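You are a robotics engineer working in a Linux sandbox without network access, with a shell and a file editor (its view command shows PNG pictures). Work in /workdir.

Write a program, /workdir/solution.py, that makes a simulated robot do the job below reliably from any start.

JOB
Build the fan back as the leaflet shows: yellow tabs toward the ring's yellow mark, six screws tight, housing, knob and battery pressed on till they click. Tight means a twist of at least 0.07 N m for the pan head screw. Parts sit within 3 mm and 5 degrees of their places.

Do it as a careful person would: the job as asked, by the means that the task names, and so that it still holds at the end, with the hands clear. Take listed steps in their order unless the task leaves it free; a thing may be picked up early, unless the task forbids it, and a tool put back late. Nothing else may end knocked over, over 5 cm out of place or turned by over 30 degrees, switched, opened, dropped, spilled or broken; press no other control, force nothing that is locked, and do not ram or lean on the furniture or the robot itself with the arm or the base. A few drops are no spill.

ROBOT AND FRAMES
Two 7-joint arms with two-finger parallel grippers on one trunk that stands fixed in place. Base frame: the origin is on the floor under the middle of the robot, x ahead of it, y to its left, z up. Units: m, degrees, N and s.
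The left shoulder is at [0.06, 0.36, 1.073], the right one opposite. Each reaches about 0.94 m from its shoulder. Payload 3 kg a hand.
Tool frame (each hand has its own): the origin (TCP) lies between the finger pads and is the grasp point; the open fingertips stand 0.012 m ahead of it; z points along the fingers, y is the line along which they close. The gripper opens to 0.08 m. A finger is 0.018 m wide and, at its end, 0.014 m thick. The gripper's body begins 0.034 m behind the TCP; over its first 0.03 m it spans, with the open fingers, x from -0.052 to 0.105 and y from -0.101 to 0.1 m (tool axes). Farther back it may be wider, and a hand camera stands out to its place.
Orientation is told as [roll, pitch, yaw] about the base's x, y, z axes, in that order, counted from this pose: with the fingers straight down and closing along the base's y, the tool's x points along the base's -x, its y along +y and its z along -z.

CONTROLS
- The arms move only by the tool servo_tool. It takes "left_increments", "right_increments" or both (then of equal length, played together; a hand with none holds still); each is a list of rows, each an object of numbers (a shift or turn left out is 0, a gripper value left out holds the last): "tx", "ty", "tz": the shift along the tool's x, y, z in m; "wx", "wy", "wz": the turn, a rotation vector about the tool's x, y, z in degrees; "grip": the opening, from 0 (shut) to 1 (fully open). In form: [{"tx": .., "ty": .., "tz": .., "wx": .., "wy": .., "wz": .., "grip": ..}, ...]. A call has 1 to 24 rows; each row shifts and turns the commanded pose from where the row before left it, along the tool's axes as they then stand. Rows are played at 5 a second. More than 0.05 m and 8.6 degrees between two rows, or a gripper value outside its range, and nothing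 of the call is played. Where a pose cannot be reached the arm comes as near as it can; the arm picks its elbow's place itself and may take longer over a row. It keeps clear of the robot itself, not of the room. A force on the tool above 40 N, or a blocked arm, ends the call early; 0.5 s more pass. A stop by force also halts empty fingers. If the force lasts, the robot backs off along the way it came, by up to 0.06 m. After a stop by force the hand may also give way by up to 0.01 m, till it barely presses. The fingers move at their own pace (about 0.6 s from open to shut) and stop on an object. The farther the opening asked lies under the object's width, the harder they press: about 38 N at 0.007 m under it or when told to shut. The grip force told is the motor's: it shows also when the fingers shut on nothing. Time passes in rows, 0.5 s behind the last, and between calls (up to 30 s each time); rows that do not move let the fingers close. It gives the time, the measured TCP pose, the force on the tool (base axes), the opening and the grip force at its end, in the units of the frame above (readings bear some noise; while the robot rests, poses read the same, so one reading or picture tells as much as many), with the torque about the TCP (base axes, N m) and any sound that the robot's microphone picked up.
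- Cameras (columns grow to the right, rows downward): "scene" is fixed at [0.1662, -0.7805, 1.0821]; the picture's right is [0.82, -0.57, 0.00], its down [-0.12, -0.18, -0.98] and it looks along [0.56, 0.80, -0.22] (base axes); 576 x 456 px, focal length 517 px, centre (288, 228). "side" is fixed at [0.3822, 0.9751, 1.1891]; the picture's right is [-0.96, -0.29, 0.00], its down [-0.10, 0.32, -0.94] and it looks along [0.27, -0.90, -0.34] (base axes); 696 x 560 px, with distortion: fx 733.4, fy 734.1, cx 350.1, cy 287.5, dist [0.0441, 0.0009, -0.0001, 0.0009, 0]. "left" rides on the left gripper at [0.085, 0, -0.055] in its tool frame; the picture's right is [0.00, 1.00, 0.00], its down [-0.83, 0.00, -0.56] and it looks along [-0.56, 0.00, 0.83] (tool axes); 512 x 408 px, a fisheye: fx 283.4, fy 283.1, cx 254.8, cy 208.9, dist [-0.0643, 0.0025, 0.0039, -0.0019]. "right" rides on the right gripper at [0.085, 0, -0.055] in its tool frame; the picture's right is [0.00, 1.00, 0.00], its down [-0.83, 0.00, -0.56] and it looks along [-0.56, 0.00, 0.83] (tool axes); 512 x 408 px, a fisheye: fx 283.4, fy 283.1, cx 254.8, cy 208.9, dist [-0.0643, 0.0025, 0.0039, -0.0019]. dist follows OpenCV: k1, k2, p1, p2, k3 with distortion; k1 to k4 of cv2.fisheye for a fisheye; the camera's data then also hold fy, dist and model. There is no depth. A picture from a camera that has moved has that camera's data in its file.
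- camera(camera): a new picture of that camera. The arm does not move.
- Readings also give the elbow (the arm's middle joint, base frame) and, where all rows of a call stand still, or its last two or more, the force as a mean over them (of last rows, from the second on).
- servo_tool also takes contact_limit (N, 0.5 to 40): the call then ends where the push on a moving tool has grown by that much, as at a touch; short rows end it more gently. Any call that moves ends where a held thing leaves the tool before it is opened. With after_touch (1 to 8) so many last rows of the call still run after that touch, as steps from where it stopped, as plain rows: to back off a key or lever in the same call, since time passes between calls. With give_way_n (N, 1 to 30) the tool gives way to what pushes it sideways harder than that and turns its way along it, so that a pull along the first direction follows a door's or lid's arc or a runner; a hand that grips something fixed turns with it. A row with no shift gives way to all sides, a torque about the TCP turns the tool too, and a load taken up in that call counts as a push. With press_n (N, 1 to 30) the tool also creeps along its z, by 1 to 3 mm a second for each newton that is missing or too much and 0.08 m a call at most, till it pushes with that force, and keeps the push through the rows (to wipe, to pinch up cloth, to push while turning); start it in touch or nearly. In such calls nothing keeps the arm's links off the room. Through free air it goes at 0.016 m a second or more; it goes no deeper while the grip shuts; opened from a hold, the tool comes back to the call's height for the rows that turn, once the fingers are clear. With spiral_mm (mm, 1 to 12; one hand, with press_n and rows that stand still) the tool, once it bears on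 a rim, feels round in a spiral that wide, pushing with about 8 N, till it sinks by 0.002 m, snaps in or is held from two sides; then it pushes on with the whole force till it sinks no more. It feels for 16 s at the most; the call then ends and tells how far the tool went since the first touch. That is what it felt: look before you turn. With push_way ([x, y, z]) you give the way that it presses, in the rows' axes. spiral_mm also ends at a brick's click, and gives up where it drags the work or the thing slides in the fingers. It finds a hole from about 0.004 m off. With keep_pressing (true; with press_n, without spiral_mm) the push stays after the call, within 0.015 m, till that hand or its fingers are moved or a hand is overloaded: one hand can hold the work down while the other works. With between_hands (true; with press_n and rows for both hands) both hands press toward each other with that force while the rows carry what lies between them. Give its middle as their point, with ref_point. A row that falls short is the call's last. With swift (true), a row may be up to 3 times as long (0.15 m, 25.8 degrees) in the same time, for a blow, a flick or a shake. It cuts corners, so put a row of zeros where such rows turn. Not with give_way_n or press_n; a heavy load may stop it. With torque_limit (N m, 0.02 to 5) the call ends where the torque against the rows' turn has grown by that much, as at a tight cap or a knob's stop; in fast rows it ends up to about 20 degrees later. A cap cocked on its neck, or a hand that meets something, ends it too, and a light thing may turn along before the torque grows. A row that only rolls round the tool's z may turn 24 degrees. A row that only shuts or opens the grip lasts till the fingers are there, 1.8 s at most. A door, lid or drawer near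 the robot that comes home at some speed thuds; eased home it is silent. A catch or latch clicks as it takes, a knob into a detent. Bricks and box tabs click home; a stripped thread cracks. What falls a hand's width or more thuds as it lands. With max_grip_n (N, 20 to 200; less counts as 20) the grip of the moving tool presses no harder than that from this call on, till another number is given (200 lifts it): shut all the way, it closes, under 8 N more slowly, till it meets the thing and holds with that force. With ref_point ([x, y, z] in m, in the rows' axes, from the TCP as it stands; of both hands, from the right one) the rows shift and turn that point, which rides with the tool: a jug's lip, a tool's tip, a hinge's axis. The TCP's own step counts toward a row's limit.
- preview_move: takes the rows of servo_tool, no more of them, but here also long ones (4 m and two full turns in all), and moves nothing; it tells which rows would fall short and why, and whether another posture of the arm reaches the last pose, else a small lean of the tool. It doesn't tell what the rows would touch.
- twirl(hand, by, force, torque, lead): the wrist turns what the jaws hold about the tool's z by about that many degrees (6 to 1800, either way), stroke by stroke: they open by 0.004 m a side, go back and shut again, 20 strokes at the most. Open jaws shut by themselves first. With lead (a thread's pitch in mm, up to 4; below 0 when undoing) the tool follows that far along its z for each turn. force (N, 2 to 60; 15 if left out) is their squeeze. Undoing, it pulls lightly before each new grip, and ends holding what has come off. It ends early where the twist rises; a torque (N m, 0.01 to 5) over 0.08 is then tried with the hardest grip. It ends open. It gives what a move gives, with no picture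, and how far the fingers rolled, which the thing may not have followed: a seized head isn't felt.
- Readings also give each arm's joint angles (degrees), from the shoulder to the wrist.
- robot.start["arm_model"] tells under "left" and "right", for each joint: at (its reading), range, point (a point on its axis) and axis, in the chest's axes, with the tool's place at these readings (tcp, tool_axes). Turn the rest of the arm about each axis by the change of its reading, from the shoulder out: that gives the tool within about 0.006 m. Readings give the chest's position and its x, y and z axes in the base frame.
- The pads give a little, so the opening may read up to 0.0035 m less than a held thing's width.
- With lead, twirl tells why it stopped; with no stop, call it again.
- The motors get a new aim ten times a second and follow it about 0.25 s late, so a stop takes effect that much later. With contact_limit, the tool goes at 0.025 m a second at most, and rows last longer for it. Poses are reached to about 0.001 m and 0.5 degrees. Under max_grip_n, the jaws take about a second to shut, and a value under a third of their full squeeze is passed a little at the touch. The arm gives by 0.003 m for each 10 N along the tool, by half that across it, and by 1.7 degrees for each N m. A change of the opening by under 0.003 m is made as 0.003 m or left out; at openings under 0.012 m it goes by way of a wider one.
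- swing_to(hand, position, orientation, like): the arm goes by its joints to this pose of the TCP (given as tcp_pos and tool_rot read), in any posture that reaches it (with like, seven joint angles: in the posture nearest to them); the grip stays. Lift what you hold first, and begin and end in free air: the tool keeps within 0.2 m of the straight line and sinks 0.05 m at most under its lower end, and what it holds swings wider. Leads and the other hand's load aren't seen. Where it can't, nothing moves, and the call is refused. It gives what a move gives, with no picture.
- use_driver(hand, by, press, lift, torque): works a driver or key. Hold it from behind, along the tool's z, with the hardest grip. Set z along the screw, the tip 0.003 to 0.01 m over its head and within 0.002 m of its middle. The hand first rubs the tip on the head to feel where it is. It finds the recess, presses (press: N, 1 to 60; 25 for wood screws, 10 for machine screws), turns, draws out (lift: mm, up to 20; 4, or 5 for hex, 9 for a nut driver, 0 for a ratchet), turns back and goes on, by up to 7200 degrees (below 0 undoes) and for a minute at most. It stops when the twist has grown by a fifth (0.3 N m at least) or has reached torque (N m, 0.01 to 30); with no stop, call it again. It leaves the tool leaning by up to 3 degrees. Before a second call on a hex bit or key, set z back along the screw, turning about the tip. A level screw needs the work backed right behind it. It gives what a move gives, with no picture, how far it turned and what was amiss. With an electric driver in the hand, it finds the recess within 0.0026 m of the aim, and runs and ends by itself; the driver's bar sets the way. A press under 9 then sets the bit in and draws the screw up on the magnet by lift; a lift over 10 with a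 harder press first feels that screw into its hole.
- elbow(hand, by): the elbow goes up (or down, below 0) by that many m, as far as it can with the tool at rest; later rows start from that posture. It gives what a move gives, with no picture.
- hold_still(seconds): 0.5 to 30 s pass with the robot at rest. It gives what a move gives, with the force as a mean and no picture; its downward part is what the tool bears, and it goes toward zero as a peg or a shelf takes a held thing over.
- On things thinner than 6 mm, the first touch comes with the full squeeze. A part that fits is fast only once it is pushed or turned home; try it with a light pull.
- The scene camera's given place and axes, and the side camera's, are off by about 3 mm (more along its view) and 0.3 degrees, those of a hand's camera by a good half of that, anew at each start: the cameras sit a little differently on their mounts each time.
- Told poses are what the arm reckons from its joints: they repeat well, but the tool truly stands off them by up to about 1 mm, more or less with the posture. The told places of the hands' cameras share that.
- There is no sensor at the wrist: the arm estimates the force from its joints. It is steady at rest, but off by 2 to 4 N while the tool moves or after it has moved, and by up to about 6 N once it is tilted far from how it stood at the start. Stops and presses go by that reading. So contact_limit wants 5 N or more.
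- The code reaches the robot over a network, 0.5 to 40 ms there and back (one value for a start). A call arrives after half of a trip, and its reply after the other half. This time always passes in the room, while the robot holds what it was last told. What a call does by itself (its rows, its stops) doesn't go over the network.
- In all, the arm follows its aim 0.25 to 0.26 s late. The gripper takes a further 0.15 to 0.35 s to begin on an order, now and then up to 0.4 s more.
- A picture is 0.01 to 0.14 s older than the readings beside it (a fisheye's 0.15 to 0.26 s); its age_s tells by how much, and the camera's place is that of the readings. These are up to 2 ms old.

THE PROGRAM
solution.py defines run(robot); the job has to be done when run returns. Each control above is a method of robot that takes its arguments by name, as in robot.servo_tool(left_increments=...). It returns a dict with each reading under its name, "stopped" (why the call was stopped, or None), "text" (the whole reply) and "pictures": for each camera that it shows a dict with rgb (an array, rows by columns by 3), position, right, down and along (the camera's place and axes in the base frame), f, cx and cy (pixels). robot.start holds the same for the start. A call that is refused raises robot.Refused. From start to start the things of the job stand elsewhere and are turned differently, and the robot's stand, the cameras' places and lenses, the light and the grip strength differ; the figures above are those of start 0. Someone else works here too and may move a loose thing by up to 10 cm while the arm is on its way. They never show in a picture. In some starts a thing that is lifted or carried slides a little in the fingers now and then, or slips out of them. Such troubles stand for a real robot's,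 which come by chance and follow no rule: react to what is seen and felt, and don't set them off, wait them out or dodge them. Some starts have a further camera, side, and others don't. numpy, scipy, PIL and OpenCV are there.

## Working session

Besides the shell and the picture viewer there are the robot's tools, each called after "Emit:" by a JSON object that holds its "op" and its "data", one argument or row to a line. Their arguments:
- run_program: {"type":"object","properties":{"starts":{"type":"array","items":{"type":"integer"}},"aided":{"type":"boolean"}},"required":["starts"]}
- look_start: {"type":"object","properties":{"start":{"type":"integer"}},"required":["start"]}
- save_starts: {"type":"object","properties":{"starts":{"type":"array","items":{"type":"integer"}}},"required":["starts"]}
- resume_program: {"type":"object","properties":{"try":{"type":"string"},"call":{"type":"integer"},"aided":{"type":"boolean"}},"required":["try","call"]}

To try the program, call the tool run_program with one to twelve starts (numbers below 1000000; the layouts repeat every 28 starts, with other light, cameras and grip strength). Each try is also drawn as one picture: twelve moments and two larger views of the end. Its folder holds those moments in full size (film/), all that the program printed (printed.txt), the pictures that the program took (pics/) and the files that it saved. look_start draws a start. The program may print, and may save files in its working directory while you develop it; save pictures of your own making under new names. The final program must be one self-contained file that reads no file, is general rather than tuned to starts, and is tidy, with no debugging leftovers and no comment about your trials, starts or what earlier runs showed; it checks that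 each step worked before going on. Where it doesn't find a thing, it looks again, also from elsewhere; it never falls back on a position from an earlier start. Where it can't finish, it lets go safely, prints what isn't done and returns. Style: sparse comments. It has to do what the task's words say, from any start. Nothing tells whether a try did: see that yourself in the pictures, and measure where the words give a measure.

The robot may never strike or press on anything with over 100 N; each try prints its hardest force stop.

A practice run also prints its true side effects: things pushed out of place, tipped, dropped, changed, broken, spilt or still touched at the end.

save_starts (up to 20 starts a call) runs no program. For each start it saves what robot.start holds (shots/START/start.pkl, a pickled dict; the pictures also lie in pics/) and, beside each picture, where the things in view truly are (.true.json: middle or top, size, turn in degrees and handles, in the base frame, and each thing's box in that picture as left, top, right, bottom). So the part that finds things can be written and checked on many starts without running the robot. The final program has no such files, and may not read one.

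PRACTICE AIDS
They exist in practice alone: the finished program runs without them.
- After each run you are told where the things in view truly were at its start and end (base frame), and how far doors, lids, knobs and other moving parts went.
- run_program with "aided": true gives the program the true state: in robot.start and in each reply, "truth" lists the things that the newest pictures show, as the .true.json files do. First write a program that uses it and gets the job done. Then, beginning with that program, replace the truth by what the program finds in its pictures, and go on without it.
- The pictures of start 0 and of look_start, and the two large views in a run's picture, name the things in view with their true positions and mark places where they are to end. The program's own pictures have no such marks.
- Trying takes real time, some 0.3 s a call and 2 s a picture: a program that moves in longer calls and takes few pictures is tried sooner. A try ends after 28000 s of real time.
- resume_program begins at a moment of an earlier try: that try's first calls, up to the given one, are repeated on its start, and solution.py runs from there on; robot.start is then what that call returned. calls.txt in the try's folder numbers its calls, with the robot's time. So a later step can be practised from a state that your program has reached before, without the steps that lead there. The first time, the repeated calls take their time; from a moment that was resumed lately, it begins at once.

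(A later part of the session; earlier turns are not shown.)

```bash
cd /workdir && ls && wc -l prog/*.py solution.py && cat build.py
```

```text
at.py
build.py
drops.py
dry.py
e1.py
e2.py
e3.py
e4.py
ed.py
ev.py
exp
keep
lg
lgs
lib.py
lint.py
m1.py
meas.py
mont.py
pics
prog
pv.py
runs
shots
solution.py
src
start0
sv.py
t1.py
t10.py
t11.py
t12.py
t13.py
t14.py
t15.py
t16.py
t17.py
t18.py
t19.py
t2.py
t20.py
t21.py
t22.py
t23.py
t24.py
t25.py
t26.py
t27.py
t28.py
t3.py
t30.py
t31.py
t32.py
t33.py
t34.py
t35.py
t36.py
t37.py
t38.py
t39.py
t4.py
t40.py
t41.py
t42.py
t43.py
t44.py
t45.py
t46.py
t47.py
t48.py
t49.py
t5.py
t50.py
t51.py
t6.py
t7.py
t8.py
t9.py
tr.py
v
w.py
   357 prog/a_geom.py
    66 prog/b_view.py
   398 prog/b_wsight.py
   198 prog/c_arm.py
   241 prog/d_plan.py
   374 prog/e_work.py
   579 prog/f_job.py
    96 prog/z_dev.py
  2312 solution.py
  4621 total
"""build.py final | dev [stop=STEP] [resume=RUNDIR:CALL]"""
import sys, glob, re, pickle, base64, zlib
src=''.join(open(f).read() for f in sorted(glob.glob('/workdir/prog/[a-y]_*.py')))
o=dict(a.split('=') for a in sys.argv[2:])
if sys.argv[1]=='final':
    src=''.join(l for l in src.splitlines(True) if not l.lstrip().startswith('note('))
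else:
    res=None
    if 'resume' in o:
        d,c=o['resume'].split(':'); s=[s for s in pickle.load(open(glob.glob(f'/workdir/runs/{d}/states.pkl')[0],'rb'))['states'] if s['calls']==int(c)][0]
        res=base64.b64encode(zlib.compress(pickle.dumps(s))).decode()
    src+=f'\nSTOP={o.get("stop")!r}\nRESUME={res!r}\n'+open('/workdir/prog/z_dev.py').read()
if 'exp' in o: src+=open('/workdir/exp/'+o['exp']+'.py').read()
compile(src,'s','exec'); open('/workdir/solution.py','w').write(src); print(len(src.splitlines()),'lines')
```

```bash
cd /workdir && python3 build.py dev && cat prog/z_dev.py && ls runs | tail -5
```

```text
2312 lines


import pickle, base64, zlib, sys, traceback, time
DEV = {'job': None, 'log': open('log.txt', 'w'), 'views': [], 'states': [], 'events': [], 'calls': 0, 'truth': {}}
NAMES = {'control housing': 'housing', 'domed wire guard': 'guard', 'electric cross screwdriver': 'driver', 'pan head screw': 'screw', 'ribbed speed knob': 'knob', 'short carry handle': 'handle', 'small battery': 'battery', 'rim ring': 'ring'}
MID = {'housing': .0165, 'guard': .037, 'driver': .153, 'screw': .009, 'knob': .0085, 'handle': .023, 'battery': .022, 'ring': .016}
def mm(v): return (np.asarray(v) * 1000).round(1).tolist()
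def log(*a):
    print('%d %.0f' % (DEV['calls'], DEV['job'].link.reply['clock']), *a, file=DEV['log'], flush=True)
def err(thing, frame=None):
    frame = thing.pose if frame is None else frame; T = DEV['job'].link.reply.get('truth', [])
    if thing.kind == 'driver':
        return ['tiperr %s ax %s' % (mm(np.array(t['pivot']) - frame[:3, 3]), t['axis'][:2] + [t['now']]) for t in T if t['name'].endswith('shaft')]
    c = apply(frame, (0, 0, MID.get(thing.kind, 0))); T = [t for t in T if NAMES.get(t['name']) == thing.kind]
    if not T: return ''
    t = min(T, key=lambda t: length(t['centre'] - c))
    return 'err %s yaw %.1f tilt %s' % (mm(t['centre'] - c), 0 if thing.kind in ('screw', 'knob') else wrap(t.get('yaw', 0) - yaw_of(frame)), t.get('tilt'))
def state(J):
    ref = lambda c: None if c is None else c.side if isinstance(c, Hand) else c.kind
    return dict(things=[(t.kind, t.local, ref(t.carrier)) for t in J.all_but()], foreign=J.foreign, hand=J.hand.side,
                hands={k: (h.aim, h.lens_shift, tuple(h.grasp) if h.grasp else None) for k, h in J.hands.items()}, calls=DEV['calls'],
                sets={k: set(v) for k, v in vars(J).items() if isinstance(v, set)}, start={k: v for k, v in J.link.reply.items() if k != 'pictures'})
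def restore(J, s):
    L = [Thing(k, NOWHERE if l[0, 3] == 9 else l, [] if k == 'backdrop' else None) for k, l, _ in s['things']]
    J.things = {t.kind: t for t in L if t.kind != 'screw'}; J.screws = [t for t in L if t.kind == 'screw']
    for t, (_, _, c) in zip(L, s['things']): t.carrier = {**J.hands, **J.things}.get(c)
    J.floor = plane_points(J['jig'].place, (0.45, 0.7), 0.005, BENCH); J.foreign = s['foreign']
    J['backdrop'].solids = backdrop(J.floor, J.foreign, J['jig'].place[0] + 0.16)
    J.in_doubt = False; J.hand = J.hands[s['hand']]; vars(J).update({k: set(v) for k, v in s['sets'].items()})
    for k, (a, l, g) in s['hands'].items(): h = J.hands[k]; h.aim, h.lens_shift, h.grasp = a, l, g and Grasp(*g)
def note(what, *a):
    J = DEV['job']; h = J.hand
    if what == 'step':
        log('STEP', *a); DEV['states'].append({**state(J), 'step': a})
        if a[0] == STOP: raise KeyboardInterrupt
    elif what == 'plan': log(' plan', attitude(a[0].kind, a[0].pose), mm(a[0].place), a[1].hand and a[1].hand.side, '%.1f' % a[1].cost, 'direct' if a[2] else 'detour', a[1].hand and tool_angles(a[0].pose @ a[1].grasp.before).round())
    elif what == 'update':
        log('  see', a[0].kind, 'v%d' % a[1].number, '%.2f' % a[3], *([] if a[2] is None else [mm(a[2][:3, 3] - a[0].place), '%.1f' % wrap(yaw_of(a[2]) - yaw_of(a[0].pose)), err(a[0], a[2])]), DEV.pop('fit', ''))
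        DEV['events'].append(dict(what=what, index=(J.all_but() + [a[0]]).index(a[0]), view=a[1].number, frame=a[2], score=a[3], **state(J)))
    elif what == 'picture': DEV['events'].append(dict(what=a[0], view=a[1].number, **state(J))); log('  picture', a[0], a[1].number)
    elif what == 'gripped': log('  gripped w %.1f' % (h.width * 1000), 'z %.1f' % ((h.pose - a[0].pose @ a[1].before)[2, 3] * 1000), err(a[0], h.pose @ inverse(a[1].after)))
    elif what in ('brought', 'sunk', 'felt', 'driven'):
        log('  ' + what, mm(a[0].place - a[1][:3, 3]), 'F', h.reading('contact_force').round().tolist(), h.reading('wrist_torque').round(2).tolist() if what == 'driven' else '', 'w %.1f' % (h.width * 1000), err(a[0]), tool_angles(h.pose).round() if what == 'brought' else '')
    elif what == 'held':
        log('  held', a[0].kind, 'v%d %.2f' % (a[1].number, a[3]), 'moved', mm(a[4]), mm(a[2][:3, 3] - a[0].place), '%.1f' % angle_between(a[2], a[0].pose), err(a[0], a[2]))
        DEV['events'].append(dict(what=what, index=J.all_but().index(a[0]), view=a[1].number, frame=a[2], score=a[3], **state(J)))
    elif what == 'fallen': DEV.setdefault('fallen', []).append((round(float(a[4]), 2), attitude(a[0], a[1])[:3], round(float(a[2]), 2)))
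    elif what == 'examined': log('  examined', attitude(a[0].kind, a[1]), 'v%d' % (len(DEV['views']) - 3), mm(a[1][:3, 3]), 'tilt %.0f' % np.degrees(np.arccos(np.clip(a[1][2, 2], -1, 1))), err(a[0], a[1]), sorted(DEV.pop('fallen', []), reverse=True)[:3])
    elif what == 'swinging': DEV['swing'] = J.link.reply['clock'], np.abs(h.reading('joint angles') - a[0]).max()
    elif what == 'swung':
        t = J.link.reply['clock'] - DEV['swing'][0] - DEV['think']
        if t > 2.0 + DEV['swing'][1] / 40: log('  slow swing %.1f s for %.0f' % (t, DEV['swing'][1]))
        d = h.reading('joint angles') - a[1]
        if np.abs(d).max() > 6 or apart(h.pose, a[0]) > .003: log('  swung off', d.round(), mm(apart(h.pose, a[0])))
    elif what == 'route':
        if len(a[0]) > 2: log('  route via', len(a[0]) - 2)
    elif what == 'screws': log('  screws', [(round(float(s), 2), *([] if f is None else [attitude('screw', f)[0], *(apply(f, (0, 0, .009))[:2] * 1000).round().astype(int).tolist()])) for f, s in a[0]])
    elif what == 'screw fit': DEV['fit'] = [float(x) for x in a[0]]
    else: log(' ', what, *[np.round(x, 1).tolist() if what == 'reach' else x for x in a])
_call, _picture, _init, _run, _print = Link.call, Hand.picture, Job.__init__, run, print
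def call(self, name, **k):
    DEV['calls'] += 1; DEV['think'] = time.process_time() - DEV.get('cpu', 0); r = _call(self, name, **k); DEV['cpu'] = time.process_time()
    for t in r.get('truth', []): DEV['truth'][t['name']] = t
    x = [l for l in r['text'].split('\n') if 'heard' in l or 'reach' in l or 'stopped' in l and 'as much as was asked' not in l]
    if x: log('   !', ' / '.join(x).replace('; the commanded pose is now the measured one', '')[:170])
    return r
def picture(self):
    v = _picture(self); v.number = len(DEV['views'])
    DEV['views'].append(dict(pictures={self.side: self.link.reply['pictures'][self.side]}, opening=v.opening, shift=self.lens_shift, truth=self.link.reply.get('truth', [])))
    return v
def init(self, robot):
    s = RESUME and pickle.loads(zlib.decompress(base64.b64decode(RESUME)))
    if s: robot.start.update({**s['start'], **robot.start})
    _init(self, robot); DEV['job'] = self
    if s: restore(self, s); DEV['calls'] = s['calls']
def print(*a, **k):
    if not k:
        log('PRINT', *a); P = DEV.setdefault('prints', []); P.append(a)
        if P[-3:] == [a] * 3 and 'left the tool' not in str(a) or len(P) > 14: _print(*a); raise KeyboardInterrupt
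    _print(*a, **k)
_attempt = Job.attempt
def attempt(self, step, *a):
    n = step.__name__
    if RESUME and (n in ('stand_screw_ahead', 'clear_jig') and 'guard' in self.mounted or n == 'mount' and a[0] in self.mounted or n == 'present' and a[0] is HANDLE_HOLES and 'handle' in self.mounted): return
    return _attempt(self, step, *a)
Link.call, Hand.picture, Job.__init__, Job.attempt = call, picture, init, attempt
def run(robot):
    t = time.process_time()
    try: _run(robot)
    except KeyboardInterrupt: pass
    except Exception: print(traceback.format_exc()[-900:])
    log('END cpu %.0f' % (time.process_time() - t)); DEV['states'].append({**state(DEV['job']), 'step': ('end',)})
    pickle.dump({k: DEV[k] for k in ('states', 'events', 'truth')}, open('states.pkl', 'wb'))
    for v in DEV['views']:
        for p in v['pictures'].values(): p['rgb'] = cv2.imencode('.jpg', np.ascontiguousarray(p['rgb']), [1, 97, cv2.IMWRITE_JPEG_SAMPLING_FACTOR, cv2.IMWRITE_JPEG_SAMPLING_FACTOR_444])[1]
    pickle.dump(DEV['views'], open('views.pkl', 'wb'))
048_start211
048_start214
048_start217
048_start219
048_start220
```

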